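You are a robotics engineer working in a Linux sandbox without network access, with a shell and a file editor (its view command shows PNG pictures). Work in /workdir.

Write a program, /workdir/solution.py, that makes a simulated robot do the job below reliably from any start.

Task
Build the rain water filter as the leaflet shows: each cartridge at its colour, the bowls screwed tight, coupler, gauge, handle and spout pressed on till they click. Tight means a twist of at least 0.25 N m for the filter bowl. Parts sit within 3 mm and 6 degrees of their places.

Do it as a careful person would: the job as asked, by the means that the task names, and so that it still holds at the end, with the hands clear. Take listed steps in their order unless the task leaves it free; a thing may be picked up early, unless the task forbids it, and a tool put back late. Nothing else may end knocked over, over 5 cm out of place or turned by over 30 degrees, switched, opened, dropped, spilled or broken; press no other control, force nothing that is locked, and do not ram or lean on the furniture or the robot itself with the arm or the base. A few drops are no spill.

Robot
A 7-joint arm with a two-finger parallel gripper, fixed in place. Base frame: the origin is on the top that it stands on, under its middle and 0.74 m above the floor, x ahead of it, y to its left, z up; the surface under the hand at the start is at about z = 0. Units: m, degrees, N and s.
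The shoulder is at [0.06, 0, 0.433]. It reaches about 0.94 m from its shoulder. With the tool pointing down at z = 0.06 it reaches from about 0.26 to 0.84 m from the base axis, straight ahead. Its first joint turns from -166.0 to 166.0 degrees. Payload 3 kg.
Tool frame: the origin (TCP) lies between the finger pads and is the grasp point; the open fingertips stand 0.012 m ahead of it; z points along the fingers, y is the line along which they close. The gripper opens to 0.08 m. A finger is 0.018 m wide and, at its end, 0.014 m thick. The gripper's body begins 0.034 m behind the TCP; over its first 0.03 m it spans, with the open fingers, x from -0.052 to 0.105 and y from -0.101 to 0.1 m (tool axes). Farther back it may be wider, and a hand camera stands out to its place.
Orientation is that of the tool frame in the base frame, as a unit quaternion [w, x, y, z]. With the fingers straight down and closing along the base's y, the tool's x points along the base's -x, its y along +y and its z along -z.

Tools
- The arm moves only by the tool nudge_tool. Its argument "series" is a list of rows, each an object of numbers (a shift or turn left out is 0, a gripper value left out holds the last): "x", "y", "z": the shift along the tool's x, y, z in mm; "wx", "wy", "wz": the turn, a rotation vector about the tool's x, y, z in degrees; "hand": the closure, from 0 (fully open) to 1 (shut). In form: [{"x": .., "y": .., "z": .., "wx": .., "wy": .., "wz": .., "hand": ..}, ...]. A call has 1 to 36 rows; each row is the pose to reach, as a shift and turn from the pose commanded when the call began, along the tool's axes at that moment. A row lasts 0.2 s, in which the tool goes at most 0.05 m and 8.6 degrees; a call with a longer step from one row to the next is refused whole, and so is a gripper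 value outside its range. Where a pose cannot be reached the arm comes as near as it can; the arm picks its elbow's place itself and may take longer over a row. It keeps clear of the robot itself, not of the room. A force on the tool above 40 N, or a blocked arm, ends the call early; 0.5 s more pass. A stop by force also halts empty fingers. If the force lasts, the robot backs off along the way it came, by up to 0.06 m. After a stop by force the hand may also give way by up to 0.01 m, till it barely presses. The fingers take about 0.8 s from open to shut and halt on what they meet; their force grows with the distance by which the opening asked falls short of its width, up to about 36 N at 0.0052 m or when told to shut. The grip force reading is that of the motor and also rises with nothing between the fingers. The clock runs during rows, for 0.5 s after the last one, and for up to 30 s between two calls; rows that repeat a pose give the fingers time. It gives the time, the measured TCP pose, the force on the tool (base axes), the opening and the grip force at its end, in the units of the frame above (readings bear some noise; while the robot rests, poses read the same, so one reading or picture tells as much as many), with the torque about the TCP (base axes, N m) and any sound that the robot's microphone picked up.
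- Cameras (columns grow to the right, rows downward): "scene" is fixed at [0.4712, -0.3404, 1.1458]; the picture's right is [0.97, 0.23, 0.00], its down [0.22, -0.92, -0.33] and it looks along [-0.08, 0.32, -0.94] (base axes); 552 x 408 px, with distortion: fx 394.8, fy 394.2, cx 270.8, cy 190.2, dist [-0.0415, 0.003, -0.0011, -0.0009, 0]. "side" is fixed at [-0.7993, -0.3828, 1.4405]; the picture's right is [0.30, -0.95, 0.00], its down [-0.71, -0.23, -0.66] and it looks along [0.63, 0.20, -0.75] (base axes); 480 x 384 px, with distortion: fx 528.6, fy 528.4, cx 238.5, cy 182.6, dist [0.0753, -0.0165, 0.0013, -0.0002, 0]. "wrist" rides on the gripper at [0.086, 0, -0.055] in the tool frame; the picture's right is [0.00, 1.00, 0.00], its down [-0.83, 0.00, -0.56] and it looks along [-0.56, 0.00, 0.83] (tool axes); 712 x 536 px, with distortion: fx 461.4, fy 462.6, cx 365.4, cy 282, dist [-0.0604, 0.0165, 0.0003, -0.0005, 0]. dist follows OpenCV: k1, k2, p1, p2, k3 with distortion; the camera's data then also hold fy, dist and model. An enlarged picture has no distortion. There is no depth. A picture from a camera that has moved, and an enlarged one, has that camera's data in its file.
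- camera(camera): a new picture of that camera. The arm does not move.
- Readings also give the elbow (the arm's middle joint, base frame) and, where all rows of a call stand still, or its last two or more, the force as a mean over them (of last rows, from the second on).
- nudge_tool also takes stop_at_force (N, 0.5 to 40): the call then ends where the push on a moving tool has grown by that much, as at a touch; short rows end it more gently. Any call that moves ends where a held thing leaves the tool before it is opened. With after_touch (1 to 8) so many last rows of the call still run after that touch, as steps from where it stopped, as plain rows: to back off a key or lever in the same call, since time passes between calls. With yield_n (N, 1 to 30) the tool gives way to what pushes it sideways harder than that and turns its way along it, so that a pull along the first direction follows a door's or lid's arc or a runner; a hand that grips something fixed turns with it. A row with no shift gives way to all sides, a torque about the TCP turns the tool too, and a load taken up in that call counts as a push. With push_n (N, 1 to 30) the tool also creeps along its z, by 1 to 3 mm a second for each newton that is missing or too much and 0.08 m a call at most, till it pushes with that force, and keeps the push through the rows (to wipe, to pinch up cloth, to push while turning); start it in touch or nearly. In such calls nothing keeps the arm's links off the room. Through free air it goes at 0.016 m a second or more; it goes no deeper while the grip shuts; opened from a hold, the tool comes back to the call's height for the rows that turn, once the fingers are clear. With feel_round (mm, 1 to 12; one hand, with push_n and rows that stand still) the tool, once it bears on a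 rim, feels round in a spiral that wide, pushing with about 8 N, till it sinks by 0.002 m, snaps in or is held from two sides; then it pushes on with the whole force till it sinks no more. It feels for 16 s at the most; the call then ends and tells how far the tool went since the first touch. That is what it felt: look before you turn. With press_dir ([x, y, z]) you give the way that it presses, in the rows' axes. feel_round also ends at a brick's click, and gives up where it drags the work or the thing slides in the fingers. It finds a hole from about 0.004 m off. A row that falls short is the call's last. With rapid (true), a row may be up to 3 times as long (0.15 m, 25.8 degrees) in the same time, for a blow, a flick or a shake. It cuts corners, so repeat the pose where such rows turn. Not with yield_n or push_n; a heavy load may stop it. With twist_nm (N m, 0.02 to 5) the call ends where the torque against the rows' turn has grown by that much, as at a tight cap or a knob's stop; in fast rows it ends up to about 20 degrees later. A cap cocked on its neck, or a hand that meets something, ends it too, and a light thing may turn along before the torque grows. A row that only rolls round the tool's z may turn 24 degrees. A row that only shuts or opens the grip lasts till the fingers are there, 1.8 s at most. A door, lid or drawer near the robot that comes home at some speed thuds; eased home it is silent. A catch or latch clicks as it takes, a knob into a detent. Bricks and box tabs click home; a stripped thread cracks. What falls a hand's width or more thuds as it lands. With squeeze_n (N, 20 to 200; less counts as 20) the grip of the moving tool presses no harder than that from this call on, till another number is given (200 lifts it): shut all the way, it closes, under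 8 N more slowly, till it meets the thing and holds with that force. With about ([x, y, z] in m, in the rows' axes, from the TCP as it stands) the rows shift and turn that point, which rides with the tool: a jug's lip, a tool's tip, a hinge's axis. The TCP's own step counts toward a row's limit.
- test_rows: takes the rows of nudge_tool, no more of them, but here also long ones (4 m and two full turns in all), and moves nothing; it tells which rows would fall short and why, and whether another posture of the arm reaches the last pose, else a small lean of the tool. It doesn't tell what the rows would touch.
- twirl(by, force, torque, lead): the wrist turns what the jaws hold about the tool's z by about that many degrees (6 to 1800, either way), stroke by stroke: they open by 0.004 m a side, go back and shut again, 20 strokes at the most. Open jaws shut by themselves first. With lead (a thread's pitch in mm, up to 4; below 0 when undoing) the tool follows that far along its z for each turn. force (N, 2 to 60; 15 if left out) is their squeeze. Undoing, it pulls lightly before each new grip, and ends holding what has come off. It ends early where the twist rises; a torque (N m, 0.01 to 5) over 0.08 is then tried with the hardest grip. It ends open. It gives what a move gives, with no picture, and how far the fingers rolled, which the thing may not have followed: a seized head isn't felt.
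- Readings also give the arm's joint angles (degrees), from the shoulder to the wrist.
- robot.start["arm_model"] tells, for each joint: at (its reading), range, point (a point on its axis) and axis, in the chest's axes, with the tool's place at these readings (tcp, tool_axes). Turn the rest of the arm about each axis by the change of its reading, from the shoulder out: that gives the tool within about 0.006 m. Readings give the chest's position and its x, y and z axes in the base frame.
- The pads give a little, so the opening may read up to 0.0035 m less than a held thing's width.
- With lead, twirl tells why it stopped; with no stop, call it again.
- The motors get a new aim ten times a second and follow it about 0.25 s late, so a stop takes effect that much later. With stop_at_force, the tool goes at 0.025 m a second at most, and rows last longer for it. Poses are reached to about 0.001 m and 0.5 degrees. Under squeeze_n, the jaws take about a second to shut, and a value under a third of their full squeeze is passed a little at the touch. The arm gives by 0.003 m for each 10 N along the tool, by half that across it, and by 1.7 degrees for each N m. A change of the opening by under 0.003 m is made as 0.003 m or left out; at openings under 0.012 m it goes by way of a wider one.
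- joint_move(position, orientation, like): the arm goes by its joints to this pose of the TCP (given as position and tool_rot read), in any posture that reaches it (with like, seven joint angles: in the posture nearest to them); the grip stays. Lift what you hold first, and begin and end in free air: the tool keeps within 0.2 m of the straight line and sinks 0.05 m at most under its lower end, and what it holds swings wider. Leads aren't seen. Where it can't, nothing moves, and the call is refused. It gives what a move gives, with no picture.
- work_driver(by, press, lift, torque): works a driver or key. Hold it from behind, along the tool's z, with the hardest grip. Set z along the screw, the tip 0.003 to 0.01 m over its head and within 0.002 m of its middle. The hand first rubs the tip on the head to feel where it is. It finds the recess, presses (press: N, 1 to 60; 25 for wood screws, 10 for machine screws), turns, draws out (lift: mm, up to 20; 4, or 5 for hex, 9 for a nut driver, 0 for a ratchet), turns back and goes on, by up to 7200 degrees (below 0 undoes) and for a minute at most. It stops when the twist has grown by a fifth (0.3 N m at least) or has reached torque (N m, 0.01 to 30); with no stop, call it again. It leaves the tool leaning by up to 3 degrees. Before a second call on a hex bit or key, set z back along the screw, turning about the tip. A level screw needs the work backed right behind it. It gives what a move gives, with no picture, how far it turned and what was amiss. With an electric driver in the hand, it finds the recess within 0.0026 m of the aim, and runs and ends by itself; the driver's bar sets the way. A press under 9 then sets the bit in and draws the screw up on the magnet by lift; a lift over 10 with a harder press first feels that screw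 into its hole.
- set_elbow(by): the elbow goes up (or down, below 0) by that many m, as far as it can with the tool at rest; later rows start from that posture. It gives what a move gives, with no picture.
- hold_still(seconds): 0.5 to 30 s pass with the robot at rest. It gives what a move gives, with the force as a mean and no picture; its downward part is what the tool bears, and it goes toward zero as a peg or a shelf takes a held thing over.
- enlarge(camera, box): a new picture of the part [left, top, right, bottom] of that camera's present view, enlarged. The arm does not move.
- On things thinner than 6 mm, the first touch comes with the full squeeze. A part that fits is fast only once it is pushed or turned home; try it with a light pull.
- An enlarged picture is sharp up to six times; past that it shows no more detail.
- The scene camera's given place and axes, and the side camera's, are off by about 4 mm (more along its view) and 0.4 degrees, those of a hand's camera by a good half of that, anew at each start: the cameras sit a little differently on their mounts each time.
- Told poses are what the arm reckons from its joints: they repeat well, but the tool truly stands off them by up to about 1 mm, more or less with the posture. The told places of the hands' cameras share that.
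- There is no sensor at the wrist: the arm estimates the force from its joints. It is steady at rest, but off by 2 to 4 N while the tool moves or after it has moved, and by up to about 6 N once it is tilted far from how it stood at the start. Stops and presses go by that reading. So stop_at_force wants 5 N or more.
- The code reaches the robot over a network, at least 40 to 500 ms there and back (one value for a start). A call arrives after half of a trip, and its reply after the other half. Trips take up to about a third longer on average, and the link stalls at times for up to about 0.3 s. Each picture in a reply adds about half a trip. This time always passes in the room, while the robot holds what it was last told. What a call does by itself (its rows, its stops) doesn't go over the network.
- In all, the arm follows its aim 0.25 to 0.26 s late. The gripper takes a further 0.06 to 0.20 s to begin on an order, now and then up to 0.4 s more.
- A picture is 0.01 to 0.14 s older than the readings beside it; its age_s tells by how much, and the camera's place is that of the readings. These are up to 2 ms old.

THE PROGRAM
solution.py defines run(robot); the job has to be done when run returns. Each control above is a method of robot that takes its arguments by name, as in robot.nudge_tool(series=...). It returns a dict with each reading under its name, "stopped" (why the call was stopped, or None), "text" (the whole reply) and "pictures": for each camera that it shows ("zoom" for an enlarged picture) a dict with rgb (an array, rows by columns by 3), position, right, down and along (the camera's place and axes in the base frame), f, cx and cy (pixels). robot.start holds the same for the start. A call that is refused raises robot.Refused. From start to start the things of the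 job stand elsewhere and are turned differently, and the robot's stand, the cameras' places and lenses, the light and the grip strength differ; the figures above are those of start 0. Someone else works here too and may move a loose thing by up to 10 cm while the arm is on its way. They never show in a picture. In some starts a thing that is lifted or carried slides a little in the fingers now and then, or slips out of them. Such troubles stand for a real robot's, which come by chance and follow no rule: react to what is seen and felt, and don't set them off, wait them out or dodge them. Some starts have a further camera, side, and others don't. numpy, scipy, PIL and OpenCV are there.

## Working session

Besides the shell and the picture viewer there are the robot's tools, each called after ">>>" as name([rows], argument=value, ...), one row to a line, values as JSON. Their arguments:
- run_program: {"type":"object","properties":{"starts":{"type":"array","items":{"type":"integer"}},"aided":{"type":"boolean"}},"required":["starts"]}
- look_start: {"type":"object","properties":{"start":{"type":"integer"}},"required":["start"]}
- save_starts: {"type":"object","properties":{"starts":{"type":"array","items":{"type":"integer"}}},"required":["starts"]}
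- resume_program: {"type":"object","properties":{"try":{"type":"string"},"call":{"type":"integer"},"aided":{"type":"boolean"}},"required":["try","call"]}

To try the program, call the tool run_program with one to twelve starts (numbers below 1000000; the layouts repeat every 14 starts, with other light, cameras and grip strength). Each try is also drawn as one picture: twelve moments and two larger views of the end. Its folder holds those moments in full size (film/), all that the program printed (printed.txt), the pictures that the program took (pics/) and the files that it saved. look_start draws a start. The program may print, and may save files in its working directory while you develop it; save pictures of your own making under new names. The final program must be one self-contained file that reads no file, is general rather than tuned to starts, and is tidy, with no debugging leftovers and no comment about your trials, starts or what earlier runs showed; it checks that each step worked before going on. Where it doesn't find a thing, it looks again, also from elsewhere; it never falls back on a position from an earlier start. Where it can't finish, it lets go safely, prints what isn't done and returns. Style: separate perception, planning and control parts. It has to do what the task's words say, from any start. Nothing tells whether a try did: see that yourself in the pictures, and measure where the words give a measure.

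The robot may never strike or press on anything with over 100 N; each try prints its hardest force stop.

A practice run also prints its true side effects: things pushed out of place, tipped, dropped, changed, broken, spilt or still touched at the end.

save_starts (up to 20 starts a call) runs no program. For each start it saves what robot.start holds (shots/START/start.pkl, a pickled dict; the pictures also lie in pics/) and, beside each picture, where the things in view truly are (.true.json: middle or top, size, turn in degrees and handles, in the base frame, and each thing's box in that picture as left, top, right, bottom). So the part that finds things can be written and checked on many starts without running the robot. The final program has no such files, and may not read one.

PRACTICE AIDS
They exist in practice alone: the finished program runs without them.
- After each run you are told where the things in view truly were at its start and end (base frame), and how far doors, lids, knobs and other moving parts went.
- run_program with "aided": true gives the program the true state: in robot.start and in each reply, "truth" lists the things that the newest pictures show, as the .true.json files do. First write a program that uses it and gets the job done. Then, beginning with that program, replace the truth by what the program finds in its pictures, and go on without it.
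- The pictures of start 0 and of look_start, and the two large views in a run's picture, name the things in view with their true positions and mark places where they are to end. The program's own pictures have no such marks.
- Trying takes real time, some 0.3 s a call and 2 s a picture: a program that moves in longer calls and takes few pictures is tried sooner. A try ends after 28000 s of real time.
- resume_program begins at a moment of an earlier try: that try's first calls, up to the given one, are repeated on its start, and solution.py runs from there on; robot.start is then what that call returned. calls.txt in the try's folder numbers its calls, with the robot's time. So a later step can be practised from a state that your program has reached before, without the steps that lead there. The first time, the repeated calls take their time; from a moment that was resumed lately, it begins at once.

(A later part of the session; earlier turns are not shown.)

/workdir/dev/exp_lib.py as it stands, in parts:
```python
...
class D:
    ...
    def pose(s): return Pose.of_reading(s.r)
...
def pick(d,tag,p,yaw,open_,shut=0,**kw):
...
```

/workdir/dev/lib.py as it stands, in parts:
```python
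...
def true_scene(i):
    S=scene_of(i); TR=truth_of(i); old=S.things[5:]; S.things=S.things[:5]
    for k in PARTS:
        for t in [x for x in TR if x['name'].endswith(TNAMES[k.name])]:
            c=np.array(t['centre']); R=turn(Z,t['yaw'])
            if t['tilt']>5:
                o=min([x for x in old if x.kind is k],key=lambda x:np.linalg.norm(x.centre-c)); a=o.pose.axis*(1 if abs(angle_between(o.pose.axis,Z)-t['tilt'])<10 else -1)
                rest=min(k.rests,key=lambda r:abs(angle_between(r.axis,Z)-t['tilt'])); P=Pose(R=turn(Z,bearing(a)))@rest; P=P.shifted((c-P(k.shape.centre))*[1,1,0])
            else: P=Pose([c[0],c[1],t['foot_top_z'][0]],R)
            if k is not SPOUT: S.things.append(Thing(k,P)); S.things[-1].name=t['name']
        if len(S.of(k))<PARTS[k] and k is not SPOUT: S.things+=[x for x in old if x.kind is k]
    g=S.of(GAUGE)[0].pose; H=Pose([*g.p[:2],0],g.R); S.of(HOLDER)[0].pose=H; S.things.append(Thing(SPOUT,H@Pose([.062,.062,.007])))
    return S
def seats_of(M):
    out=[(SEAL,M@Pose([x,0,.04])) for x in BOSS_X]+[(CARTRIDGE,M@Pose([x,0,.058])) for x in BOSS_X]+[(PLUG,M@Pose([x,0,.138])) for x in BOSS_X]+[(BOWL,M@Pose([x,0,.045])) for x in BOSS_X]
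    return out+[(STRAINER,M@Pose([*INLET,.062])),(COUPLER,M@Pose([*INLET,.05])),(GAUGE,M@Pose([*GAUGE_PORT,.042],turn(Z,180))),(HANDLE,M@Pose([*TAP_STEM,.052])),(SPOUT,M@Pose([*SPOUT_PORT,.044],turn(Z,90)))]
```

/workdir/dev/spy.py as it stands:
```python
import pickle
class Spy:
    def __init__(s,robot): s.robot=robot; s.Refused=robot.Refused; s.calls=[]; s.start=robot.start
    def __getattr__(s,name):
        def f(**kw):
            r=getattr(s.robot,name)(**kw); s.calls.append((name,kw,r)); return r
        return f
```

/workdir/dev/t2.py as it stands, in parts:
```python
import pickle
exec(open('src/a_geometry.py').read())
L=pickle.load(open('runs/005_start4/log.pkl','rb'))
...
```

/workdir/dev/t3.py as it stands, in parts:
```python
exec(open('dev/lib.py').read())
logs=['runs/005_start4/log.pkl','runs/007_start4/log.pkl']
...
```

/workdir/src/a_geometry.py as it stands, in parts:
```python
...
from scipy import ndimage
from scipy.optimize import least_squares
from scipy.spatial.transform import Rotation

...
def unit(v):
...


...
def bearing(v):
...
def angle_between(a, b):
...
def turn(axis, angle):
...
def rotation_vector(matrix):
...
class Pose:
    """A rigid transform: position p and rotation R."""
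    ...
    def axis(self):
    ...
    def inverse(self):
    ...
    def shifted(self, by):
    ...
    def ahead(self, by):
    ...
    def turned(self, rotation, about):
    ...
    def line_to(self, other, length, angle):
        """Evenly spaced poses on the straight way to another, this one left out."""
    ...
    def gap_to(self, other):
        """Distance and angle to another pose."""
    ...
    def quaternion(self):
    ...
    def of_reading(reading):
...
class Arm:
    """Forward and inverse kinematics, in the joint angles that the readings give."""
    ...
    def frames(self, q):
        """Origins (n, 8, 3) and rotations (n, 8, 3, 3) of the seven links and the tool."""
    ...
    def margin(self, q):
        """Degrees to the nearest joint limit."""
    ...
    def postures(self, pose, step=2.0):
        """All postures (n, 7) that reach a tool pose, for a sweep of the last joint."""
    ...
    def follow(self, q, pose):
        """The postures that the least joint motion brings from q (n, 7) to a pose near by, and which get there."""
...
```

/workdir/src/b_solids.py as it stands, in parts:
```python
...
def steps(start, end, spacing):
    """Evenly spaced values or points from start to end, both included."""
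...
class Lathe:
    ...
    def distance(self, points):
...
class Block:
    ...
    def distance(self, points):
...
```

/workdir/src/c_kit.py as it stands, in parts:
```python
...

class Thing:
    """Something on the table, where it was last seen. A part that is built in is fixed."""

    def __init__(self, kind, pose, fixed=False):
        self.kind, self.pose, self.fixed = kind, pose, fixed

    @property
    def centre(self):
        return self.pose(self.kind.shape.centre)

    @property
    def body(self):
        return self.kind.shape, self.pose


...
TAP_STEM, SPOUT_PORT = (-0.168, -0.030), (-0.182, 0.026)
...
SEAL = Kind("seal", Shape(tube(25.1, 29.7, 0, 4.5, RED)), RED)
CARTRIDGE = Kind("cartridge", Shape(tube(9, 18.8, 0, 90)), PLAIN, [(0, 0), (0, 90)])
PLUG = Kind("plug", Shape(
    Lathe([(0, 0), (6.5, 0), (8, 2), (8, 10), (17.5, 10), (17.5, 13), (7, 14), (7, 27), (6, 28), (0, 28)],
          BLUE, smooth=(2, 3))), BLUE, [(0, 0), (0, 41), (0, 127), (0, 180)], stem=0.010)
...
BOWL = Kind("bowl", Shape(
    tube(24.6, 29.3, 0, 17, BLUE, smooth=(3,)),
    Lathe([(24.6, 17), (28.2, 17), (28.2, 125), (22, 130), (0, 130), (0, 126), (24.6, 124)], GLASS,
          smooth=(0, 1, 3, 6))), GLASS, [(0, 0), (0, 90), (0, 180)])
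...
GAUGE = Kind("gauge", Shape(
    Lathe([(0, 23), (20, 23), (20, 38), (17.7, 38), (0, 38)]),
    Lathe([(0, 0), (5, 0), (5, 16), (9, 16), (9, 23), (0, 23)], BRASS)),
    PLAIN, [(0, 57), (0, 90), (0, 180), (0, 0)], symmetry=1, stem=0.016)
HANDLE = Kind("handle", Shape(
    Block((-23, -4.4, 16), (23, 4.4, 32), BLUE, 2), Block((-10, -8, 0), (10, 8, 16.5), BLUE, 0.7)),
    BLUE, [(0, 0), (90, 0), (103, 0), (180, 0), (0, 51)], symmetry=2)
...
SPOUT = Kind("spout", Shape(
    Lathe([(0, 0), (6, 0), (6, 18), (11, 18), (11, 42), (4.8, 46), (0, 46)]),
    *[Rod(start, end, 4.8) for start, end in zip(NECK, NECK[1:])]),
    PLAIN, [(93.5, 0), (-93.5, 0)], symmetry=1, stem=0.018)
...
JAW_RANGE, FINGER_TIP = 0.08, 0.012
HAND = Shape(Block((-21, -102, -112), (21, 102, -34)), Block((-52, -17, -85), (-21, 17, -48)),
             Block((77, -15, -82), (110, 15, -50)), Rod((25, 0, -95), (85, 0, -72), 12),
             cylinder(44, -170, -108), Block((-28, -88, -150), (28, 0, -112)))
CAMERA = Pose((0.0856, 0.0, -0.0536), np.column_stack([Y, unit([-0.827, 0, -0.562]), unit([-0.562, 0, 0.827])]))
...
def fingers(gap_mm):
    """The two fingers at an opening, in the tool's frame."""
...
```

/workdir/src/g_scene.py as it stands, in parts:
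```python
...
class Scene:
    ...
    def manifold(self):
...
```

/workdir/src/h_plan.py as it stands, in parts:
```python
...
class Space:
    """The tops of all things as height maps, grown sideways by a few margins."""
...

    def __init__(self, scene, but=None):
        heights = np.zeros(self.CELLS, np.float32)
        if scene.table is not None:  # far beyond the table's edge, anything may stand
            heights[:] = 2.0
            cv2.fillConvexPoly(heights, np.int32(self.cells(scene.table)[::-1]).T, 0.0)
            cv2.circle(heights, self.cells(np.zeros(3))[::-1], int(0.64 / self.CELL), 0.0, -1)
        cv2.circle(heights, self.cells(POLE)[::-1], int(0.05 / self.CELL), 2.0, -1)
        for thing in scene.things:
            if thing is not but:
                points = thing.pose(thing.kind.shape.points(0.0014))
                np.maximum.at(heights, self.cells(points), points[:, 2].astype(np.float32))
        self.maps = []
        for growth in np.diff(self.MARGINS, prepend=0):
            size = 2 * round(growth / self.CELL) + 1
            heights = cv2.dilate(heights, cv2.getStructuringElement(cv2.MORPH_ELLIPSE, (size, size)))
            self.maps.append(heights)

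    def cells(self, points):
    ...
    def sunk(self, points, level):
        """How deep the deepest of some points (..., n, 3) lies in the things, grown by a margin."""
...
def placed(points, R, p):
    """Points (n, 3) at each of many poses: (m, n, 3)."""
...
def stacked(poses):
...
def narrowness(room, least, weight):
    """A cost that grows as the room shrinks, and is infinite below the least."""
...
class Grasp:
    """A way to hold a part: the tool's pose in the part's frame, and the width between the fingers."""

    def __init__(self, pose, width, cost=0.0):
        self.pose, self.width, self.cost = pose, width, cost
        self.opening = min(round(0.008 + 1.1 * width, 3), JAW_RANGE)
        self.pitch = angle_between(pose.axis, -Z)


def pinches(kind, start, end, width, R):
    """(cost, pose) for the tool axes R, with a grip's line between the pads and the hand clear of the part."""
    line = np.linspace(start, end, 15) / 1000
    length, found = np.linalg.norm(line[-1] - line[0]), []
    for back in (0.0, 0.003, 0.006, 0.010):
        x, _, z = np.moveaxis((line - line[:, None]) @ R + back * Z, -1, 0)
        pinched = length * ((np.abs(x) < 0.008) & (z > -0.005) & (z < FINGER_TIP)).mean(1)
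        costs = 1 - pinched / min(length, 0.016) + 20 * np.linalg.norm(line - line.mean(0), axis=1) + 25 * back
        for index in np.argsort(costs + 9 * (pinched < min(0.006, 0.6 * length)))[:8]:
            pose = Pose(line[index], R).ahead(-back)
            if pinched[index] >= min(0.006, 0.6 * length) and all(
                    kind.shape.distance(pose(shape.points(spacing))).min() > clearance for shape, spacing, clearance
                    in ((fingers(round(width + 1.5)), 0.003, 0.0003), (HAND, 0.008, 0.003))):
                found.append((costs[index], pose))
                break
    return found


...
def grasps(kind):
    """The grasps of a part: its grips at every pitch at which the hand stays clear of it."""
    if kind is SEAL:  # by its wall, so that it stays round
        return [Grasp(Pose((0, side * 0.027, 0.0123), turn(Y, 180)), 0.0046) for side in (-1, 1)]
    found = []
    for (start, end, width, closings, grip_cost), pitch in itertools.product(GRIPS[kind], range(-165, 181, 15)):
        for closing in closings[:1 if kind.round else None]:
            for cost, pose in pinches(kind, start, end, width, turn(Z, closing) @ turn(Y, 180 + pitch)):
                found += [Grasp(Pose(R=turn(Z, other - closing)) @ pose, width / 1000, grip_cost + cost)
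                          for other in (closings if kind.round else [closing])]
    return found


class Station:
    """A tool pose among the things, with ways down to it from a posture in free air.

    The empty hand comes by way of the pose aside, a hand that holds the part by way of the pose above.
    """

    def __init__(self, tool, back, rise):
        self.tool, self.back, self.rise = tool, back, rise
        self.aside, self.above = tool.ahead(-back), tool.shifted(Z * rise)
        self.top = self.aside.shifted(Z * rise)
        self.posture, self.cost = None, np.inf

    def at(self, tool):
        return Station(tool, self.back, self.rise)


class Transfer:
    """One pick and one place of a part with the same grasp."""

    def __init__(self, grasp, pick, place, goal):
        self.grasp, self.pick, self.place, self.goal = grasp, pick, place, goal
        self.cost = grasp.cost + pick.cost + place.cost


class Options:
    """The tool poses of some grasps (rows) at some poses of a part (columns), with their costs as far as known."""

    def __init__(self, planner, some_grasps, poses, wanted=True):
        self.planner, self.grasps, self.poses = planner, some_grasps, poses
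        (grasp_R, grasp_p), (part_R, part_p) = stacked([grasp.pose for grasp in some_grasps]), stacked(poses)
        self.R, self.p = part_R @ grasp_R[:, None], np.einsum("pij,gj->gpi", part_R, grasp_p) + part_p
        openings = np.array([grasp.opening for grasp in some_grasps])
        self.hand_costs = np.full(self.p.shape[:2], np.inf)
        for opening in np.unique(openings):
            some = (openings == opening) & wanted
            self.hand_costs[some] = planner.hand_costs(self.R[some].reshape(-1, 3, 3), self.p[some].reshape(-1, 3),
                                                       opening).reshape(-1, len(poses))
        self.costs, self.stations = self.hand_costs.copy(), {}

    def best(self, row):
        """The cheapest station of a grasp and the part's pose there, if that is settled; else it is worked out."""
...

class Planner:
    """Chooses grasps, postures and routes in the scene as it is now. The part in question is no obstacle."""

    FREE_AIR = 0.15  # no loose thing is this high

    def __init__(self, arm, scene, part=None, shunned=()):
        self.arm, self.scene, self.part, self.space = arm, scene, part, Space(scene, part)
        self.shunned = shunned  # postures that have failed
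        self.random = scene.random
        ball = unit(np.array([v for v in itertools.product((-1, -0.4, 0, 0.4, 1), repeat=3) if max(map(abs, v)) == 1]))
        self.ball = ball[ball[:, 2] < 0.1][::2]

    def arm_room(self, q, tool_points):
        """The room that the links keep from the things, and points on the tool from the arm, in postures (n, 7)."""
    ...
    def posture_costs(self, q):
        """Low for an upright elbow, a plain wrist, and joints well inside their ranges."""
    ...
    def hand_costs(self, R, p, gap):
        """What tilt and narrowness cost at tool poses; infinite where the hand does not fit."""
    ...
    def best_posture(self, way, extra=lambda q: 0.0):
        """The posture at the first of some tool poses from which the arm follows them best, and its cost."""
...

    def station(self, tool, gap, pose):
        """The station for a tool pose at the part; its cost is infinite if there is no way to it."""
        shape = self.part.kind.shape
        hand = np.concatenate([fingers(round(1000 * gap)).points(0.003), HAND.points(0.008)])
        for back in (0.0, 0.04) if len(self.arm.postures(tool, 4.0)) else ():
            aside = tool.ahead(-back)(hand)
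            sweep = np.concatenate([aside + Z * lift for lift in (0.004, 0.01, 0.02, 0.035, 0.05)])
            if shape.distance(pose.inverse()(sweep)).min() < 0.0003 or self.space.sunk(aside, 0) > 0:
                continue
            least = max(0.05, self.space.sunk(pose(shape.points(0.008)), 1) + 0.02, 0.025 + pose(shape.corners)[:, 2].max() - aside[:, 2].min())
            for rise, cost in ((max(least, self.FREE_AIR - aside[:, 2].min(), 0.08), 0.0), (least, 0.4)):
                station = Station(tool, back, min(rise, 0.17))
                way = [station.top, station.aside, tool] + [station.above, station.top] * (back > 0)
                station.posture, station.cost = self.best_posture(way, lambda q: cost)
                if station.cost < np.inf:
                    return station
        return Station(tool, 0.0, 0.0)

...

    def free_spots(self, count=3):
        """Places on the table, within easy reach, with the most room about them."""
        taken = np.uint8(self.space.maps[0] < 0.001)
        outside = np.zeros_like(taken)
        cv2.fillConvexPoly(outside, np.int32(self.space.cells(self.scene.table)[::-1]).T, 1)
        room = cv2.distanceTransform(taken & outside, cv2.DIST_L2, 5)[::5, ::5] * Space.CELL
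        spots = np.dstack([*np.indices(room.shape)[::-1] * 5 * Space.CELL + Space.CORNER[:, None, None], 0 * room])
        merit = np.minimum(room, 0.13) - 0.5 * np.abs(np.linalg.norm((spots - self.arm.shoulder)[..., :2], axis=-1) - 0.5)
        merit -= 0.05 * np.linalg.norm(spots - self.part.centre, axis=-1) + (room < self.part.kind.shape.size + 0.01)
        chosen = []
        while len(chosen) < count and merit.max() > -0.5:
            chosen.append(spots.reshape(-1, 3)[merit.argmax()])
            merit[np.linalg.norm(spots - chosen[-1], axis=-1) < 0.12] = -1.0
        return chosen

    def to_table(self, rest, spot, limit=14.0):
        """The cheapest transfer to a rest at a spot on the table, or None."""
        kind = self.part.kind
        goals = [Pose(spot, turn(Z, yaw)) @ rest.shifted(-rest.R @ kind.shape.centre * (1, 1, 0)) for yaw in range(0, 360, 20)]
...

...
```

```bash
cd /workdir
python - <<'E'
s=open('src/h_plan.py').read()
s=s.replace("side * 0.027, 0.0123)","side * 0.027, 0.0145)")
i=s.index('class Station:'); j=s.index('class Planner:')
s=s[:i]+'''class Station:
    """A tool pose among the things, with ways down to it from a posture in free air.

    The empty hand comes by way of the pose aside, a hand that holds the part by way of the pose above.
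    The work is what the tool does there: further poses that it goes through.
    """

    def __init__(self, grasp, pose, back=0.0, rise=0.0, work=()):
        self.grasp, self.pose, self.back, self.rise, self.work = grasp, pose, back, rise, list(work)
        self.tool = pose @ grasp.pose
        self.aside, self.above = self.tool.ahead(-back), self.tool.shifted(Z * rise)
        self.top = self.aside.shifted(Z * rise)
        self.posture, self.cost = None, np.inf

    def at(self, pose, grasp=None):
        """The same station for the part at another pose."""
        return Station(grasp or self.grasp, pose, self.back, self.rise)


class Transfer:
    """One pick and one place of a part with the same grasp."""

    def __init__(self, pick, place):
        self.pick, self.place = pick, place
        self.cost = pick.grasp.cost + pick.cost + place.cost


class Options:
    """The tool poses of some grasps (rows) at some poses of a part (columns), with their costs as far as known.

    The moves are those that the tool is to make from there, as transforms of the base frame.
    """

    def __init__(self, planner, some_grasps, poses, wanted=True, moves=()):
        self.planner, self.grasps, self.poses, self.moves = planner, some_grasps, poses, moves
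        (grasp_R, grasp_p), (part_R, part_p) = stacked([grasp.pose for grasp in some_grasps]), stacked(poses)
        self.R, self.p = part_R @ grasp_R[:, None], np.einsum("pij,gj->gpi", part_R, grasp_p) + part_p
        openings = np.array([grasp.opening for grasp in some_grasps])
        self.hand_costs = np.zeros(self.p.shape[:2]) + np.where(wanted, 0.0, np.inf).reshape(-1, 1)
        for move, opening in itertools.product([Pose(), *moves], np.unique(openings)):
            some = (openings == opening)[:, None] & (self.hand_costs < np.inf)
            costs = planner.hand_costs(move.R @ self.R[some], move(self.p[some]), opening)
            self.hand_costs[some] = np.maximum(self.hand_costs[some], costs)
        self.costs, self.stations = self.hand_costs.copy(), {}

    def best(self, row):
        """The cheapest station of a grasp if that is settled; else one more of them is worked out."""
        cell = row, self.costs[row].argmin()
        if cell in self.stations:
            return self.stations[cell]
        station = self.stations[cell] = self.planner.station(self.grasps[row], self.poses[cell[1]], self.moves)
        alike = ((self.R * self.R[cell]).sum((2, 3)) > 2.9) & (np.linalg.norm(self.p - self.p[cell], axis=-1) < 0.03)
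        self.costs[alike] = np.maximum(self.costs, self.hand_costs + 0.9 * min(station.cost, 4.0))[alike]
        station.cost += self.hand_costs[cell]
        for known, other in self.stations.items():
            self.costs[known] = other.cost
        return None


def cheapest(options, limit=14.0):
    """The stations, one from each set of options, that share a grasp and cost the least; or None."""
    own = np.array([grasp.cost for grasp in options[0].grasps])
    for _ in range(150):
        totals = own + sum(some.costs.min(1) for some in options)
        if totals.min() > limit:
            break
        stations = list(itertools.takewhile(bool, (some.best(totals.argmin()) for some in options)))
        if len(stations) == len(options):
            return stations
    return None


'''+s[j:]
i=s.index('    def station(self, tool, gap, pose):'); j=s.index('    def free_spots(')
s=s[:i]+'''    def station(self, grasp, pose, moves=()):
        """The station for a grasp of the part at a pose; its cost is infinite if there is no way to it."""
        shape, tool = self.part.kind.shape, pose @ grasp.pose
        hand = np.concatenate([fingers(round(1000 * grasp.opening)).points(0.003), HAND.points(0.008)])
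        work = [move @ tool for move in moves]
        for back in (0.0, 0.04) if len(self.arm.postures(tool, 4.0)) else ():
            aside = tool.ahead(-back)(hand)
            sweep = np.concatenate([aside + Z * lift for lift in (0.004, 0.01, 0.02, 0.035, 0.05)])
            if grasp.clear and shape.distance(pose.inverse()(sweep)).min() < 0.0003 or self.space.sunk(aside, 0) > 0:
                continue
            part, lowest = pose(shape.points(0.008)), aside[:, 2].min()
            least = max(0.05, 0.025 + part[:, 2].max() - lowest, 0.02 + self.space.sunk(part, 1) * grasp.carries)
            for rise, cost in ((max(least, self.FREE_AIR - lowest, 0.08), 0.0), (least, 0.4)):
                station = Station(grasp, pose, back, min(rise, 0.17), work)
                way = [station.top, station.aside, tool] + (work or [station.above, station.top] * (back > 0))
                station.posture, station.cost = self.best_posture(way, lambda q: cost)
                if station.cost < np.inf:
                    return station
        return Station(grasp, pose)

    def reach(self, some_grasps, poses, moves=()):
        """The cheapest station of one of some grasps at one of some poses of the part, or None."""
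        stations = cheapest([Options(self, some_grasps, poses, moves=moves)])
        return stations and stations[0]

    def transfer(self, start, goals, pitch=180.0, limit=14.0, moves=()):
        """The cheapest transfer of the part from a pose to one of some poses, or None."""
        some = [grasp for grasp in grasps(self.part.kind) if grasp.pitch <= pitch + 1]
        picks = Options(self, some, self.part.kind.alike(start))
        stations = cheapest([picks, Options(self, some, goals, picks.costs.min(1) < np.inf, moves)], limit)
        return stations and Transfer(*stations)

'''+s[j:]
i=s.index('    def to_table(')
s=s[:i]+'''    def resting(self, rest, spot):
        """The poses in which the part has a certain rest at a spot on the table."""
        kind = self.part.kind
        poses = [Pose(spot, turn(Z, yaw)) @ rest.shifted(-rest.R @ kind.shape.centre * (1, 1, 0)) for yaw in range(0, 360, 20)]
        return [pose @ twin for pose in poses[::2] for twin in kind.twins[::6]] if kind.round and rest.axis[2] < 0.99 else poses

    def next_transfer(self, seat):
        """The transfer to make now, and the cost of all: to the seat, or to a rest on the table that leads there."""
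        kind, start = self.part.kind, self.part.pose
        best = self.transfer(start, kind.alike(seat), 90)
        limit = best.cost if best else 24.0
        for rest in sorted(kind.rests, key=lambda rest: -rest.axis[2]):
            for spot in self.free_spots() if limit > 4.5 and rest.axis[2] > start.axis[2] - 0.1 else ():
                first = self.transfer(start, self.resting(rest, spot), limit=limit - 2.5)
                if first:
                    then = self.transfer(first.place.pose, kind.alike(seat), 90)
                    cost = first.cost + 1.5 + (then.cost if then else 8.0)
                    if cost < limit and (then or rest.axis[2] > start.axis[2] + 0.1):
                        best, limit = first, cost
                    break
        return best, limit

    def put_down(self, grasp):
        """A station at which the held part rests on the table, as upright as it can; or None."""
        for rest, spot in itertools.product(sorted(self.part.kind.rests, key=lambda rest: -rest.axis[2]), self.free_spots()):
            station = self.reach([grasp], self.resting(rest, spot))
            if station:
                return station
        return None

    def screwing(self, pose):
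        """A station from which the hand turns a bowl clockwise, by as long a stroke as there is room for."""
        best = None
        for stroke in (150, 105, 75, 45, 30):
            moves = [Pose().turned(turn(Z, -angle), pose.p) for angle in range(15, stroke + 1, 15)]
            station = self.reach([BOWL_GRASP], BOWL.alike(pose), moves)
            if station:
                station.cost += 60 / stroke
                best = station if best is None or station.cost < best.cost else best
        return best

    def ways_out(self):
        """Ways on which the part, caged in a cartridge, can be drawn over the table; those to near, open places first."""
        cell, half = 2 * Space.CELL, 70
        points = self.part.centre * (1, 1, 0) + np.dstack([*np.mgrid[-half:half + 1, -half:half + 1] * cell,
                                                           np.zeros((2 * half + 1,) * 2)])
        tops = self.space.maps[0][self.space.cells(points)]
        low, middle, high = (ndimage.distance_transform_edt(tops < height) * cell for height in (0.003, 0.009, 0.05))
        room = np.minimum(low - 0.008, middle - 0.018).ravel()
        weight = np.where(room < -0.002, 1e4, 1 + 0.02 / np.maximum(room, 0.001))
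        index = np.arange(room.size).reshape(tops.shape)
        pairs = np.hstack([[index[1:-1, 1:-1].ravel(), np.roll(index, step, (0, 1))[1:-1, 1:-1].ravel()]
                           for step in ((0, 1), (1, 0), (1, 1), (1, -1))])
        points = points.reshape(-1, 3)
        lengths = np.linalg.norm(np.subtract(*points[pairs]), axis=1) * weight[pairs].mean(0)
        costs, before = dijkstra(coo_matrix((lengths, pairs), (room.size,) * 2), False, room.size // 2, True)
        costs += 8 * np.maximum(0.09 - high.ravel(), 0) + 8 * np.maximum(0.015 - room, 0)
        costs += 8 * np.maximum(0.22 - np.linalg.norm((points - self.arm.shoulder)[:, :2], axis=1), 0)
        while costs.min() < 4.0:
            way = [costs.argmin()]
            costs[np.linalg.norm(points - points[way[0]], axis=1) < 0.03] = np.inf
            while before[way[-1]] >= 0:
                way.append(before[way[-1]])
            corners = cv2.approxPolyDP(np.float32(points[way[::-1], :2]), 0.003, False)[:, 0]
            yield [np.append(corner - corners[0], 0.0) for corner in corners[1:]]

    def raking(self, seat):
        """A cartridge, and a transfer of it that cages the part in its bore and draws it to where the hand fits."""
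        kind, start = self.part.kind, self.part.pose
        highest = start(kind.shape.points(0.002))
        highest = highest[highest[:, 2] > highest[:, 2].max() - 0.002].mean(0)
        cage = Pose(highest - Z * RAKE_DEPTH)
        rakes = sorted((thing for thing in self.scene.of(CARTRIDGE) if not thing.fixed),
                       key=lambda thing: np.linalg.norm(thing.centre - start.p))
        for way in itertools.islice(self.ways_out(), 6):
            if way and self.transfer(start.shifted(way[-1]), kind.alike(seat), 90, 6.0):
                moves = [Pose(shift) for a, b in zip([0 * Z] + way, way) for shift in steps(a, b, 0.03)[1:]]
                for rake in rakes:
                    planner = Planner(self.arm, self.scene, rake, self.shunned, self.part)
                    transfer = planner.transfer(rake.pose, CARTRIDGE.alike(cage), 90, moves=moves + [moves[-1].shifted(0.06 * Z)])
                    if transfer:
                        return rake, transfer
        return None

    def viewpoint(self, point, distance, q, seen_from=()):
        """A posture in free air from which the camera sees a point at a distance, and not from near earlier eyes."""
        R = np.array([turn(Z, yaw) @ turn(Y, 180 + pitch) for yaw in range(0, 360, 15) for pitch in (-45, -30, -15, 0, 15)])
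        eyes = point - R @ CAMERA.axis * distance
        p = eyes - R @ CAMERA.p
        sight = point + (eyes - point)[:, None] * np.linspace(0.02 / distance, 1, 40)[:, None]
        costs = 0.5 * self.hand_costs(R, p, JAW_RANGE) + 3.0 * (self.space.sunk(sight, 1) > 0)
        hand = placed(hand_points(), R, p)
        costs[(hand[..., 2].min(1) < self.FREE_AIR) | (self.space.room(hand) < 0.024)] = np.inf
        for earlier in seen_from:
            costs += 3 * np.maximum((R @ CAMERA.R[:, 0]) @ earlier.R[:, 0] - 0.2, 0)
        best = (None, 12.0)
        for index in np.argsort(costs)[:60]:
            if costs[index] < best[1]:
                posture, cost = self.best_posture([Pose(p[index], R[index])], lambda other: np.abs(other - q).max(1) / 200)
                best = min(best, (posture, cost + costs[index]), key=lambda pair: pair[1])
        return best[0]

    def room_on_way(self, q, carried):
        """The room of the arm, the hand and what it carries (points in the tool's frame), and their lowest height."""
        origins, rotations = self.arm.frames(q)
        points = placed(carried, rotations[:, -1], origins[:, -1])
        return np.minimum(self.space.room(points), self.arm_room(q, carried[::7])), points[..., 2].min(1)

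    def route(self, start, goal, carried, vias=0):
        """Postures that lead to a goal through free air, with at least so many stops on the way; or None."""
        ends = np.array([start, goal])
        end_room, end_height = self.room_on_way(ends, carried)

        def free(a, b):
            q = np.linspace(a, b, 3 + int(np.abs(b - a).max() / 3))[1:-1]
            away = np.abs(q[:, None] - ends).max(2)
            room, height = self.room_on_way(q, carried)
            return ((room >= np.minimum((0.6 * end_room + 0.0007 * np.maximum(away - 6, 0)).min(1), 0.024)).all()
                    and (height >= np.minimum((end_height - 0.01 + 0.002 * away).min(1), self.FREE_AIR)).all()
                    and self.posture_costs(q).max() < max(6.0, 1.5 * self.posture_costs(ends).max()))

        if not vias and free(start, goal):
            return [goal]
        nodes = np.vstack([ends, self.vias(ends, carried)])
        lengths = np.linalg.norm(nodes[:, None] - nodes, axis=-1) + 30
        lengths[0, 1] = lengths[1, 0] = 0.0
        checked = set()
        for _ in range(250):
            costs, before = dijkstra(lengths, False, 1, True)
            if costs[0] == np.inf:
                break
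            way = [0]
            while way[-1] != 1:
                way.append(before[way[-1]])
            for a, b in zip(way, way[1:]):
                if (a, b) not in checked and not free(nodes[a], nodes[b]):
                    lengths[a, b] = lengths[b, a] = 0.0
                    break
                checked.add((a, b))
            else:
                return list(nodes[way[1:]])
        return None

    def vias(self, ends, carried):
        """Postures that may lie on a route: above its ends, and at random in the open between them."""
        above = []
        for q, outward in itertools.product(ends, (0.0, 0.4, 1.0)):
            tool = self.arm.tool(q)
            step = 0.04 * unit(Z + outward * unit((tool.p - self.arm.shoulder) * (1, 1, 0)))
            for count in range(1, 7):
                q = self.arm.follow(np.atleast_2d(q), tool.shifted(step * count))[0][0]
                above += [q] * (count in (1, 2, 4, 6))
        between = ends[0] + (ends[1] - ends[0]) * self.random.uniform(-0.1, 1.1, (300, 1))
        between += self.random.normal(size=between.shape) * (15, 15, 15, 15, 25, 25, 25) + (0, -10, 0, -15, 0, 0, 0)
        above, between = (q[self.posture_costs(q) < 5] for q in (np.array(above), between))
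        room, height = self.room_on_way(between, carried)
        return np.vstack([above, between[(room > 0.03) & (height > self.FREE_AIR + 0.03)][:50]])


@functools.cache
def hand_points():
    return np.concatenate([HAND.points(0.015), fingers(80).points(0.012), fingers(20).points(0.012)])
'''
s=s.replace('''    def __init__(self, scene, but=None):
        heights''','''    def __init__(self, scene, but=()):
        heights''').replace("            if thing is not but:\n","            if thing not in but:\n")
s=s.replace('''    def __init__(self, arm, scene, part=None, shunned=()):
        self.arm, self.scene, self.part, self.space = arm, scene, part, Space(scene, part)''','''    def __init__(self, arm, scene, part=None, shunned=(), ignored=None):
        self.arm, self.scene, self.part, self.space = arm, scene, part, Space(scene, (part, ignored))''')
s=s.replace('''    def __init__(self, pose, width, cost=0.0):
        self.pose, self.width, self.cost = pose, width, cost
        self.opening = min(round(0.008 + 1.1 * width, 3), JAW_RANGE)
''','''    def __init__(self, pose, width, cost=0.0, opening=None, clear=True, carries=True):
        self.pose, self.width, self.cost = pose, width, cost
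        self.opening = min(round(0.008 + 1.1 * width, 3), JAW_RANGE) if opening is None else opening
        self.clear, self.carries = clear, carries  # whether the open fingers stay off the part, whether it is lifted
''')
s=s.replace('''def pinches(''','''BOWL_GRASP = Grasp(Pose(0.113 * Z, turn(Y, 180)), 0.0586, opening=0.068, carries=False)
SEAL_PRESS = Grasp(Pose(0.0167 * Z, turn(Y, 180)), 0.052, opening=0.054, clear=False, carries=False)
RAKE_DEPTH = 0.012  # how far a small part reaches into the bore of the cartridge that draws it


def pinches(''',1)
s=s.replace("turn(Y, 180)), 0.0046) for side","turn(Y, 180)), 0.0046, clear=False) for side")
open('src/h_plan.py','w').write(s)
s=open('src/c_kit.py').read()
s=s.replace('''

class Thing:''','''
    def alike(self, pose):
        """The poses in which the thing is as good as at a given one."""
        return [pose @ twin for twin in self.twins]


class Thing:''',1)
open('src/c_kit.py','w').write(s)
s=open('src/a_geometry.py').read()
s=s.replace("from scipy.optimize import least_squares\n","from scipy.sparse import coo_matrix\nfrom scipy.sparse.csgraph import dijkstra\n")
open('src/a_geometry.py','w').write(s)
s=open('dev/lib.py').read()
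s=s.replace("(HANDLE,M@Pose([*TAP_STEM,.052])),(SPOUT,M@Pose([*SPOUT_PORT,.044],turn(Z,90)))]","(SPOUT,M@Pose([*SPOUT_PORT,.044],turn(Z,90))),(HANDLE,M@Pose([*TAP_STEM,.052]))]")
s=s.replace("    g=S.of(GAUGE)[0].pose;","    for t in S.things[:5]: t.pose.p[2]=0\n    g=S.of(GAUGE)[0].pose;")
open('dev/lib.py','w').write(s)
E
grep -n least_squares src/*.py
cat > /tmp/t4.py <<'E'
exec(open('/workdir/dev/lib.py').read())
arm=Arm(pickle.load(open('/workdir/shots/0/start.pkl','rb')))
tl=lambda st:angle_between(st.tool.axis,-Z)
def go(P,st,held=None):
    global q,s
    t=time.time(); pts=hand_points()
    if held: pts=np.concatenate([pts,st.grasp.pose.inverse()(held.kind.shape.points(.012))])
    r=P.route(q,st.posture,pts); s+=('' if r and len(r)<3 else '{%s}'%(r and len(r)))+('{%.0fs}'%(time.time()-t) if time.time()-t>3 else ''); q=st.posture
for i in map(int,sys.argv[1:]):
    S=true_scene(i); s=''; T0=time.time(); q=np.array([36.5,-6.5,3.1,137.3,.5,49.2,39.3]); seats=seats_of(S.manifold.pose)
    for part in S.of(PLUG):
        P=Planner(arm,S,part)
        if P.next_transfer(seats[6][1])[1]>5:
            t=time.time(); r=P.raking(seats[6][1]); s+=' rake(%d,%d)'%tuple(part.pose.p[:2]*1000)
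            if r:
                tr=r[1]; d=tr.place.work[-2].p-tr.place.tool.p; s+='%.1f(%.0f)>%s[%.0fs]'%(tr.cost,tl(tr.place),(d[:2]*1000).round(),time.time()-t); part.pose=part.pose.shifted(d)
            else: s+='FAIL'
    for k,seat in seats:
        part=[t for t in S.of(k) if not t.fixed]; part=min(part,key=lambda t:np.linalg.norm(t.centre-seat.p)) if k is not CARTRIDGE else [t for t in part if t.name.startswith(['mesh','sed','carb'][3-len(part)])][0]
        s+=' '+k.name[:3]; goal=seat.shifted(Z*.04) if k is SEAL else seat
        for step in range(3):
            t=time.time(); P=Planner(arm,S,part); tr,c=P.next_transfer(goal)
            if tr is None: s+=':FAIL(%d,%d)'%tuple(part.pose.p[:2]*1000); break
            s+=':%.1f'%tr.cost+('(%.0f>%.0f)'%(tl(tr.pick),tl(tr.place)) if tl(tr.pick)+tl(tr.place)>5 else '')+('[%.0fs]'%(time.time()-t) if time.time()-t>4 else '')
            go(Planner(arm,S),tr.pick); go(P,tr.place,part); part.pose=tr.place.pose
            if np.linalg.norm(part.pose.p-goal.p)<1e-6: break
        part.pose=seat; part.fixed=True
        if k is SEAL: st=Planner(arm,S,part).reach([SEAL_PRESS],SEAL.alike(seat)); s+='+%.1f'%st.cost if st else '+FAIL'
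        if k is BOWL: st=Planner(arm,S,part).screwing(seat); s+='+%.1f/%d'%(st.cost,15*len(st.work)) if st else '+FAIL'
    print(i,s,'%.0fs'%(time.time()-T0),flush=True)
E
export OMP_NUM_THREADS=1 OPENBLAS_NUM_THREADS=1; (python /tmp/t4.py 0 1 2 4 6 > /tmp/o1 2>&1 & python /tmp/t4.py 8 9 10 12 > /tmp/o2 2>&1; wait); cat /tmp/o1 /tmp/o2
```

```text
0  rake(172,25)2.7(60)>[80. 84.][1s] sea:0.1+2.6 sea:0.1+3.1 sea:1.4+4.1 car:0.0 car:0.4(15>15) car:1.4(30>30) plu:2.1 plu:0.6(15>15) plu:1.6(30>30) bow:0.3{3}+1.3/150 bow:3.0(0>90)+1.9/150 bow:4.4(33>60){None}+3.8/105 str:0.9(15>15) cou:1.5(30>30) gau:3.4(15>15){None}:0.5 spo:3.8(45>45)[10s]{3} han:3.6(45>45) 35s
1  sea:0.2+2.6 sea:0.1+2.6 sea:1.6+FAIL car:0.0 car:0.3 car:0.9(30>30) plu:0.4 plu:0.6(15>15) plu:1.4(30>30) bow:0.3{None}+1.1/150 bow:0.0:3.1(45>45){None}+1.3/150 bow:2.3(30>60){3}+3.5/105 str:1.2(15>15) cou:1.3(30>30) gau:3.3(15>15){None}{None}:0.6{3} spo:3.9(45>45){3} han:3.6(45>45) 26s
2  rake(141,-165)2.5(30)>[128.  16.][2s] sea:1.7+FAIL sea:2.7+FAIL sea:2.3+FAIL car:0.7(30>30) car:1.6(45>45) car:2.2(45>45){3} plu:1.4(30>30) plu:2.9(30>30){3} plu:3.1(60>60) bow:2.4(15>75){3}+3.6/105 bow:2.8(15>75)+4.5/150 bow:2.1(15>75){None}+FAIL str:0.6 cou:1.3(30>30) gau:3.7(15>15){3} spo:3.7(60>60) han:3.4(45>45) 32s
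4  rake(181,27)3.0(60)>[ 56. 104.][1s] sea:0.2+2.7 sea:0.2+3.2 sea:1.6+4.1 car:0.1 car:0.5(15>15) car:1.1(30>30) plu:1.8 plu:6.1(15>15){None}{None} plu:1.8(30>30) bow:0.3+1.3/150 bow:3.1(45>45)+1.9/150 bow:4.6(15>90)+3.8/105 str:0.9 cou:1.3(15>15) gau:4.2 spo:3.2(45>45) han:3.5(45>45) 22s
6  rake(181,-69)2.3(45)>[  84. -104.][2s] rake(190,40)2.2(60)>[60. 72.][2s] sea:0.1+FAIL sea:0.1+3.5 sea:1.4+4.1 car:0.1 car:0.5(15>15) car:0.9(30>30) plu:2.2 plu:4.7 plu:2.7(30>30) bow:2.2(30>60){3}+1.3/150 bow:2.9(30>60){3}+1.9/150 bow:1.0(15>15):2.3(15>75)+3.8/105 str:2.5(35>30) cou:1.2(30>30) gau:1.8:1.0{3} spo:3.7(45>45){3} han:3.6(45>45) 27s
8  rake(187,6)2.3(15)>[ 52. 124.][1s] sea:0.2+2.6 sea:0.1+FAIL sea:1.4+4.1 car:0.0 car:0.5(15>15) car:1.0(30>30) plu:2.4 plu:2.7 plu:1.9(30>30) bow:2.4(15>75)+1.3/150 bow:2.7(45>45)+1.9/150 bow:3.4(15>90)+3.8/105 str:0.5 cou:1.5(30>30) gau:1.8:0.6 spo:4.2(45>45)[10s]{None} han:3.7(45>45) 36s
9  sea:1.8+FAIL sea:2.1+FAIL sea:3.4{3}+FAIL car:1.0(30>30) car:2.0(45>45) car:2.1(45>45){3} plu:4.7(14>30){3} plu:3.3(30>30) plu:3.2(60>60){None} bow:2.1(15>75){3}+3.7/105 bow:2.8(45>45)+4.5/150 bow:2.2(30>60)+FAIL str:1.8{3} cou:1.1(15>15) gau:3.5(15>15){3}{3} spo:4.0(75>75){3} han:3.9(45>45) 27s
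10  sea:0.3+2.6 sea:0.1+2.7 sea:0.1+2.7 car:0.0 car:0.1 car:0.4 plu:0.6 plu:3.0(11>30) plu:0.1 bow:2.7(30>60){3}+1.1/150 bow:1.2:2.8(45>45){3}+1.2/150 bow:2.1(45>45){3}+1.2/75 str:2.3(15>15) cou:1.3(30>30) gau:2.6(45>45):0.5 spo:3.0(30>30) han:3.2(45>45) 19s
12  rake(168,-72)3.0(15)>[ 60. -48.][1s] sea:0.1+2.6 sea:0.2+3.3 sea:1.5+4.1 car:0.1 car:0.5(15>15) car:0.9(30>30) plu:2.0 plu:1.8(30>30) plu:5.7(15>15){4} bow:2.3(15>75){3}+1.0/105 bow:2.7(45>45){None}+1.9/150 bow:4.7(33>75)+3.8/105 str:0.7 cou:1.5(30>30) gau:3.2(15>15):1.0 spo:3.7(45>45){4} han:3.6(45>45) 24s
```

```bash
cd /workdir && sed -i 's/0.052, opening=0.054, clear=False/0.052, opening=0.060, clear=False/' src/h_plan.py && cat > /tmp/d2.py <<'E'
exec(open('/workdir/dev/lib.py').read())
arm=Arm(pickle.load(open('/workdir/shots/0/start.pkl','rb'))); print(arm.low,arm.high)
for i in (2,3,7,9): print(i,true_scene(i).manifold.pose(np.array([-.095,0,0])))
S=true_scene(2); seats=seats_of(S.manifold.pose)
for k,seat in seats[:12]:
    t=[t for t in S.of(k) if not t.fixed][0]; t.pose=seat; t.fixed=True
P=Planner(arm,S,t)
for pose in BOWL.alike(seat):
    tool=pose@BOWL_GRASP.pose; h=P.hand_costs(tool.R[None],tool.p[None],.068)[0]
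    if h==np.inf: continue
    s='yaw %4.0f hand %.1f'%(bearing(tool.R[:,0]),h)
    for dz in (0,.05):
        Q=arm.postures(tool.shifted(Z*dz),2.); c=P.posture_costs(Q); r=P.arm_room(Q,HAND.points(.04))
        c2=c+narrowness(r,.004,.008); j=c2.argmin() if c2.min()<np.inf else r.argmax(); s+=' | n %d %.1f room %.0f q %s'%(len(Q),c2[j],r[j]*1000,Q[j].round())
    print(s)
E
OMP_NUM_THREADS=1 python /tmp/d2.py
```

```text
[-164.  -99. -164.    6. -164.  -33. -209.] [164.  99. 164. 174. 164. 179. 119.]
2 [0.2139 0.0253 0.    ]
3 [0.2143 0.0265 0.    ]
7 [ 0.2166  0.0254 -0.    ]
9 [ 0.2155  0.0237 -0.    ]
yaw  -45 hand 1.3 | n 68 2.1 room 36 q [ -1.   6.  21. 168. 158.  -6.  87.] | n 78 2.4 room 36 q [ -43.   -9.   42.  170. -160.  -18.   25.]
yaw  -30 hand 0.3 | n 71 2.1 room 36 q [  19.    6.  -21.  168. -158.   -6.    7.] | n 78 2.4 room 36 q [ 61.  -9. -42. 170. 160. -18.  69.]
yaw  -15 hand 0.6 | n 72 2.1 room 36 q [ -1.   6.  21. 168. 158.  -6.  57.] | n 78 2.4 room 36 q [ -43.   -9.   42.  170. -160.  -18.   -5.]
yaw   -0 hand 0.6 | n 71 2.1 room 36 q [  19.    6.  -21.  168. -158.   -6.  -23.] | n 78 2.4 room 36 q [ 61.  -9. -42. 170. 160. -18.  39.]
yaw   15 hand 0.6 | n 72 2.1 room 36 q [ -1.   6.  21. 168. 158.  -6.  27.] | n 78 2.4 room 36 q [ -43.   -9.   42.  170. -160.  -18.  -35.]
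yaw   30 hand 0.3 | n 71 2.1 room 36 q [  19.    6.  -21.  168. -158.   -6.  -53.] | n 78 2.4 room 36 q [ 61.  -9. -42. 170. 160. -18.   9.]
yaw   45 hand 0.3 | n 72 2.1 room 36 q [ -1.   6.  21. 168. 158.  -6.  -3.] | n 78 2.4 room 36 q [ -43.   -9.   42.  170. -160.  -18.  -65.]
yaw   60 hand 1.0 | n 71 2.1 room 36 q [  19.    6.  -21.  168. -158.   -6.  -83.] | n 78 2.4 room 36 q [ 61.  -9. -42. 170. 160. -18. -21.]
yaw  135 hand 1.3 | n 72 2.1 room 36 q [ -1.   6.  21. 168. 158.  -6. -93.] | n 78 2.4 room 35 q [ -43.   -9.   42.  170. -160.  -18. -155.]
yaw  150 hand 0.4 | n 67 2.1 room 36 q [  19.    6.  -21.  168. -158.   -6. -173.] | n 78 2.4 room 36 q [  61.   -9.  -42.  170.  160.  -18. -111.]
yaw -135 hand 0.7 | n 70 2.1 room 36 q [  -1.    6.   21.  168.  158.   -6. -183.] | n 74 2.4 room 36 q [  62.  -10.  -43.  170.  159.  -19. -185.]
yaw -120 hand 1.0 | n 71 2.1 room 36 q [  19.    6.  -21.  168. -158.   -6.   97.] | n 78 2.4 room 36 q [  61.   -9.  -42.  170.  160.  -18. -201.]
```

```bash
cd /workdir && (cat src/a_geometry.py dev/spy.py; cat <<'E'
np.set_printoptions(suppress=True,linewidth=200,precision=1)
def rows_to(a,poses):
    out=[]
    for p in poses:
        d=a.inverse()@p; out.append(dict(zip(('x','y','z','wx','wy','wz'),map(float,[*d.p*1000,*rotation_vector(d.R)]))))
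    return out
def run(robot):
    arm=Arm(robot.start); r=robot.nudge_tool(series=[{'z':-30*(i+1)} for i in range(3)])
    def jm(q):
        nonlocal r
        P=arm.tool(q); t=r['time_s']; q0=np.array(r['joint angles'])
        try: r=robot.joint_move(position=P.p.tolist(),orientation=P.quaternion(),like=list(map(float,q))); print('jm',np.array(r['joint angles']),'dq',np.array(r['joint angles'])-q,'max %.0f t %.1f'%(np.abs(q-q0).max(),r['time_s']-t),r['stopped'])
        except robot.Refused as e: print('refused',q,str(e)[:150])
    def mv(name,goal,length=.01,angle=8):
        nonlocal r
        a=Pose.of_reading(r); q0=np.array(r['joint angles']); poses=a.line_to(goal,length,angle); rows=rows_to(a,poses); t=r['time_s']
        tr=robot.test_rows(series=rows); q=q0[None]
        for p in poses: q,_=arm.follow(q,p)
        r=robot.nudge_tool(series=rows); e=Pose.of_reading(r).gap_to(goal)
        print(name,np.array(r['joint angles']),'pred',q[0],'err %.1f %.1f'%(e[0]*1000,e[1]),'rows',len(rows),'t %.1f'%(r['time_s']-t),r['stopped'],np.array(r['ft_force']),np.array(r['torque'])*100,str(tr.get('would fall short'))[:100])
    B=np.array([.214,.025,0]); T=lambda z,yaw:Pose(B+Z*z,turn(Z,yaw)@turn(X,180))
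    Q=arm.postures(T(.23,40)); Q=Q[(arm.margin(Q)>2)&(Q[:,4]<0)]; q=Q[np.abs(Q[:,2]).argmin()]; print(q,len(Q))
    q0=np.array(r['joint angles']); mid=q.copy(); mid[3]=135; mid[1]=-15
    jm((q0+mid)/2); jm(mid); jm(q)
    mv('down',T(.16,40)); mv('roll',T(.16,-35)); mv('back',T(.16,40),angle=20); mv('roll',T(.16,-35),angle=20); mv('back',T(.16,40),angle=20)
    mv('down',T(.12,15)); mv('up',T(.25,15)); mv('up',T(.33,15))
    print(r['text'][:600])
E
) > solution.py
```

```text
(no output)
```

>>> run_program(starts=[16])

```text
start 16: the program crashed; ended at 11 s after 12 calls; force stops 0; side effects: none; picture: runs/021_start16/film.png
truly, at the start (base frame, m): bowl seal middle [0.364, 0.267, 0.018], turned -100.0 degrees; mesh cartridge middle [0.254, 0.526, 0.045], turned -7.0 degrees; cartridge plug middle [0.141, -0.165, 0.014], turned -84.0 degrees; bowl seal middle [0.348, 0.173, 0.018], turned -100.0 degrees; sediment cartridge middle [0.321, 0.373, 0.045], turned 5.0 degrees; cartridge plug middle [0.408, -0.076, 0.014], turned 98.0 degrees; bowl seal middle [0.332, 0.08, 0.018], turned -100.0 degrees; carbon cartridge middle [0.026, 0.282, 0.045], turned -175.0 degrees; cartridge plug middle [0.059, -0.336, 0.029], turned -97.0 degrees; inlet strainer middle [0.4, -0.227, 0.014], turned 30.0 degrees; filter bowl middle [-0.033, 0.404, 0.029], turned -8.0 degrees; filter bowl middle [0.089, 0.565, 0.029], turned 86.0 degrees; filter bowl middle [0.346, 0.571, 0.029], turned 78.0 degrees; hose coupler middle [0.197, -0.228, 0.062], turned -97.0 degrees; pressure gauge middle [0.128, -0.282, 0.028], turned -97.0 degrees; tap handle middle [0.12, -0.344, 0.041], turned -97.0 degrees
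truly, at the end (base frame, m): bowl seal middle [0.364, 0.267, 0.018], turned -100.0 degrees; mesh cartridge middle [0.254, 0.526, 0.045], turned -7.0 degrees; cartridge plug middle [0.141, -0.165, 0.014], turned -84.0 degrees; bowl seal middle [0.348, 0.173, 0.018], turned -100.0 degrees; sediment cartridge middle [0.321, 0.373, 0.045], turned 5.0 degrees; cartridge plug middle [0.408, -0.076, 0.014], turned 98.0 degrees; bowl seal middle [0.332, 0.08, 0.018], turned -100.0 degrees; carbon cartridge middle [0.026, 0.282, 0.045], turned -175.0 degrees; cartridge plug middle [0.059, -0.336, 0.029], turned -97.0 degrees; inlet strainer middle [0.4, -0.227, 0.014], turned 30.0 degrees; filter bowl middle [-0.033, 0.404, 0.029], turned -8.0 degrees; filter bowl middle [0.089, 0.565, 0.029], turned 86.0 degrees; filter bowl middle [0.346, 0.571, 0.029], turned 78.0 degrees; hose coupler middle [0.197, -0.228, 0.062], turned -97.0 degrees; pressure gauge middle [0.128, -0.282, 0.028], turned -97.0 degrees; tap handle middle [0.12, -0.344, 0.041], turned -97.0 degrees
[ -30.4  -14.2   30.9  169.5 -161.8  -23.8  -57. ] 24
jm [ -3.2 -17.5  16.  138.1 -81.   17.5 -16. ] dq [ 0.5  0.  -0.4  0.  -0.4  0.   0.3] max 81 t 2.6 None
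jm [ -31.5  -15.4   30.9  135.5 -159.   -23.8  -60.4] dq [-1.1 -0.4  0.   0.5  2.8 -0.  -3.4] max 81 t 2.7 None
jm [ -31.7  -14.5   31.3  169.8 -160.6  -23.8  -59. ] dq [-1.3 -0.3  0.4  0.3  1.2 -0.  -2. ] max 34 t 1.8 None
down [ -34.6   -8.5   35.5  169.3 -163.3  -18.2  -55.1] pred [ -11.8    5.6   37.3  170.3 -212.6   -6.3   17.7] err 48.5 0.2 rows 7 t 1.2 None [-0.3 -0.7  0.3] [ 5. -4. 14.] row 3, 4, 5, 6, 7 (row 3: the arm would meet the robot's body; short by 0.009 m and 0.0 degrees; ano
roll [ -34.6   -8.5   35.5  169.3 -163.3  -18.2  -55.1] pred [ -12.7    5.5   38.5  170.5 -213.4   -6.2   94. ] err 48.6 74.9 rows 10 t 0.9 None [-0.3 -0.7  0.2] [ 5. -4. 14.] row 1, 2, 3, 4, 5, 6, 7, 8, 9, 10 (row 1: the arm would meet the robot's body; short by 0.005 m and 
back [ -34.6   -8.5   35.5  169.3 -163.3  -18.2  -55.1] pred [ -12.6    5.6   37.7  170.1 -212.    -6.4   16.8] err 48.6 0.2 rows 5 t 0.8 None [-0.2 -0.8  0.2] [ 6. -3. 14.] row 1, 2, 3, 4, 5 (row 1: the arm would meet the robot's body; short by 0.01 m and 0.0 degrees; anot
Traceback (most recent call last):
  File "solution.py", line 249, in run
    mv('down',T(.16,40)); mv('roll',T(.16,-35)); mv('back',T(.16,40),angle=20); mv('roll',T(.16,-35),angle=20); mv('back',T(.16,40),angle=20)
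                                                                                ~~^^^^^^^^^^^^^^^^^^^^^^^^^^^^
  File "solution.py", line 243, in mv
    r=robot.nudge_tool(series=rows); e=Pose.of_reading(r).gap_to(goal)
Refused: row 1 steps farther than a row can; nothing moved
```

```bash
cd /workdir && cat > dev/exp_head.py <<'E'
np.set_printoptions(suppress=True,linewidth=200,precision=1)
def rows_to(a,poses):
    out=[]
    for p in poses:
        d=a.inverse()@p; out.append(dict(zip(('x','y','z','wx','wy','wz'),map(float,[*d.p*1000,*rotation_vector(d.R)]))))
    return out
E
(cat src/a_geometry.py dev/spy.py dev/exp_head.py; cat <<'E'
def run(robot):
    import time
    arm=Arm(robot.start); r=robot.start; a=Pose.of_reading(r); out=[]; t=time.time()
    B=np.array([.214,.025,0]); T=lambda z,yaw,pitch:Pose(B+Z*z,turn(Z,yaw)@turn(X,180)@turn(Y,pitch))
    for z in (.057,.07,.11,.16,.22):
      for pitch in (0,-15,-30):
        for yaw in list(range(-60,61,15))+list(range(120,241,30)):
            P=T(z,yaw,pitch if abs(yaw)<90 else -pitch); tr=robot.test_rows(series=rows_to(a,[P])); out.append((z,pitch,yaw,P.p,P.R,tr))
    print(out[0][-1]); print(out[60][-1]['text']); print(time.time()-t)
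    pickle.dump(out,open('probe.pkl','wb'))
E
) > solution.py
```

```text
(no output)
```

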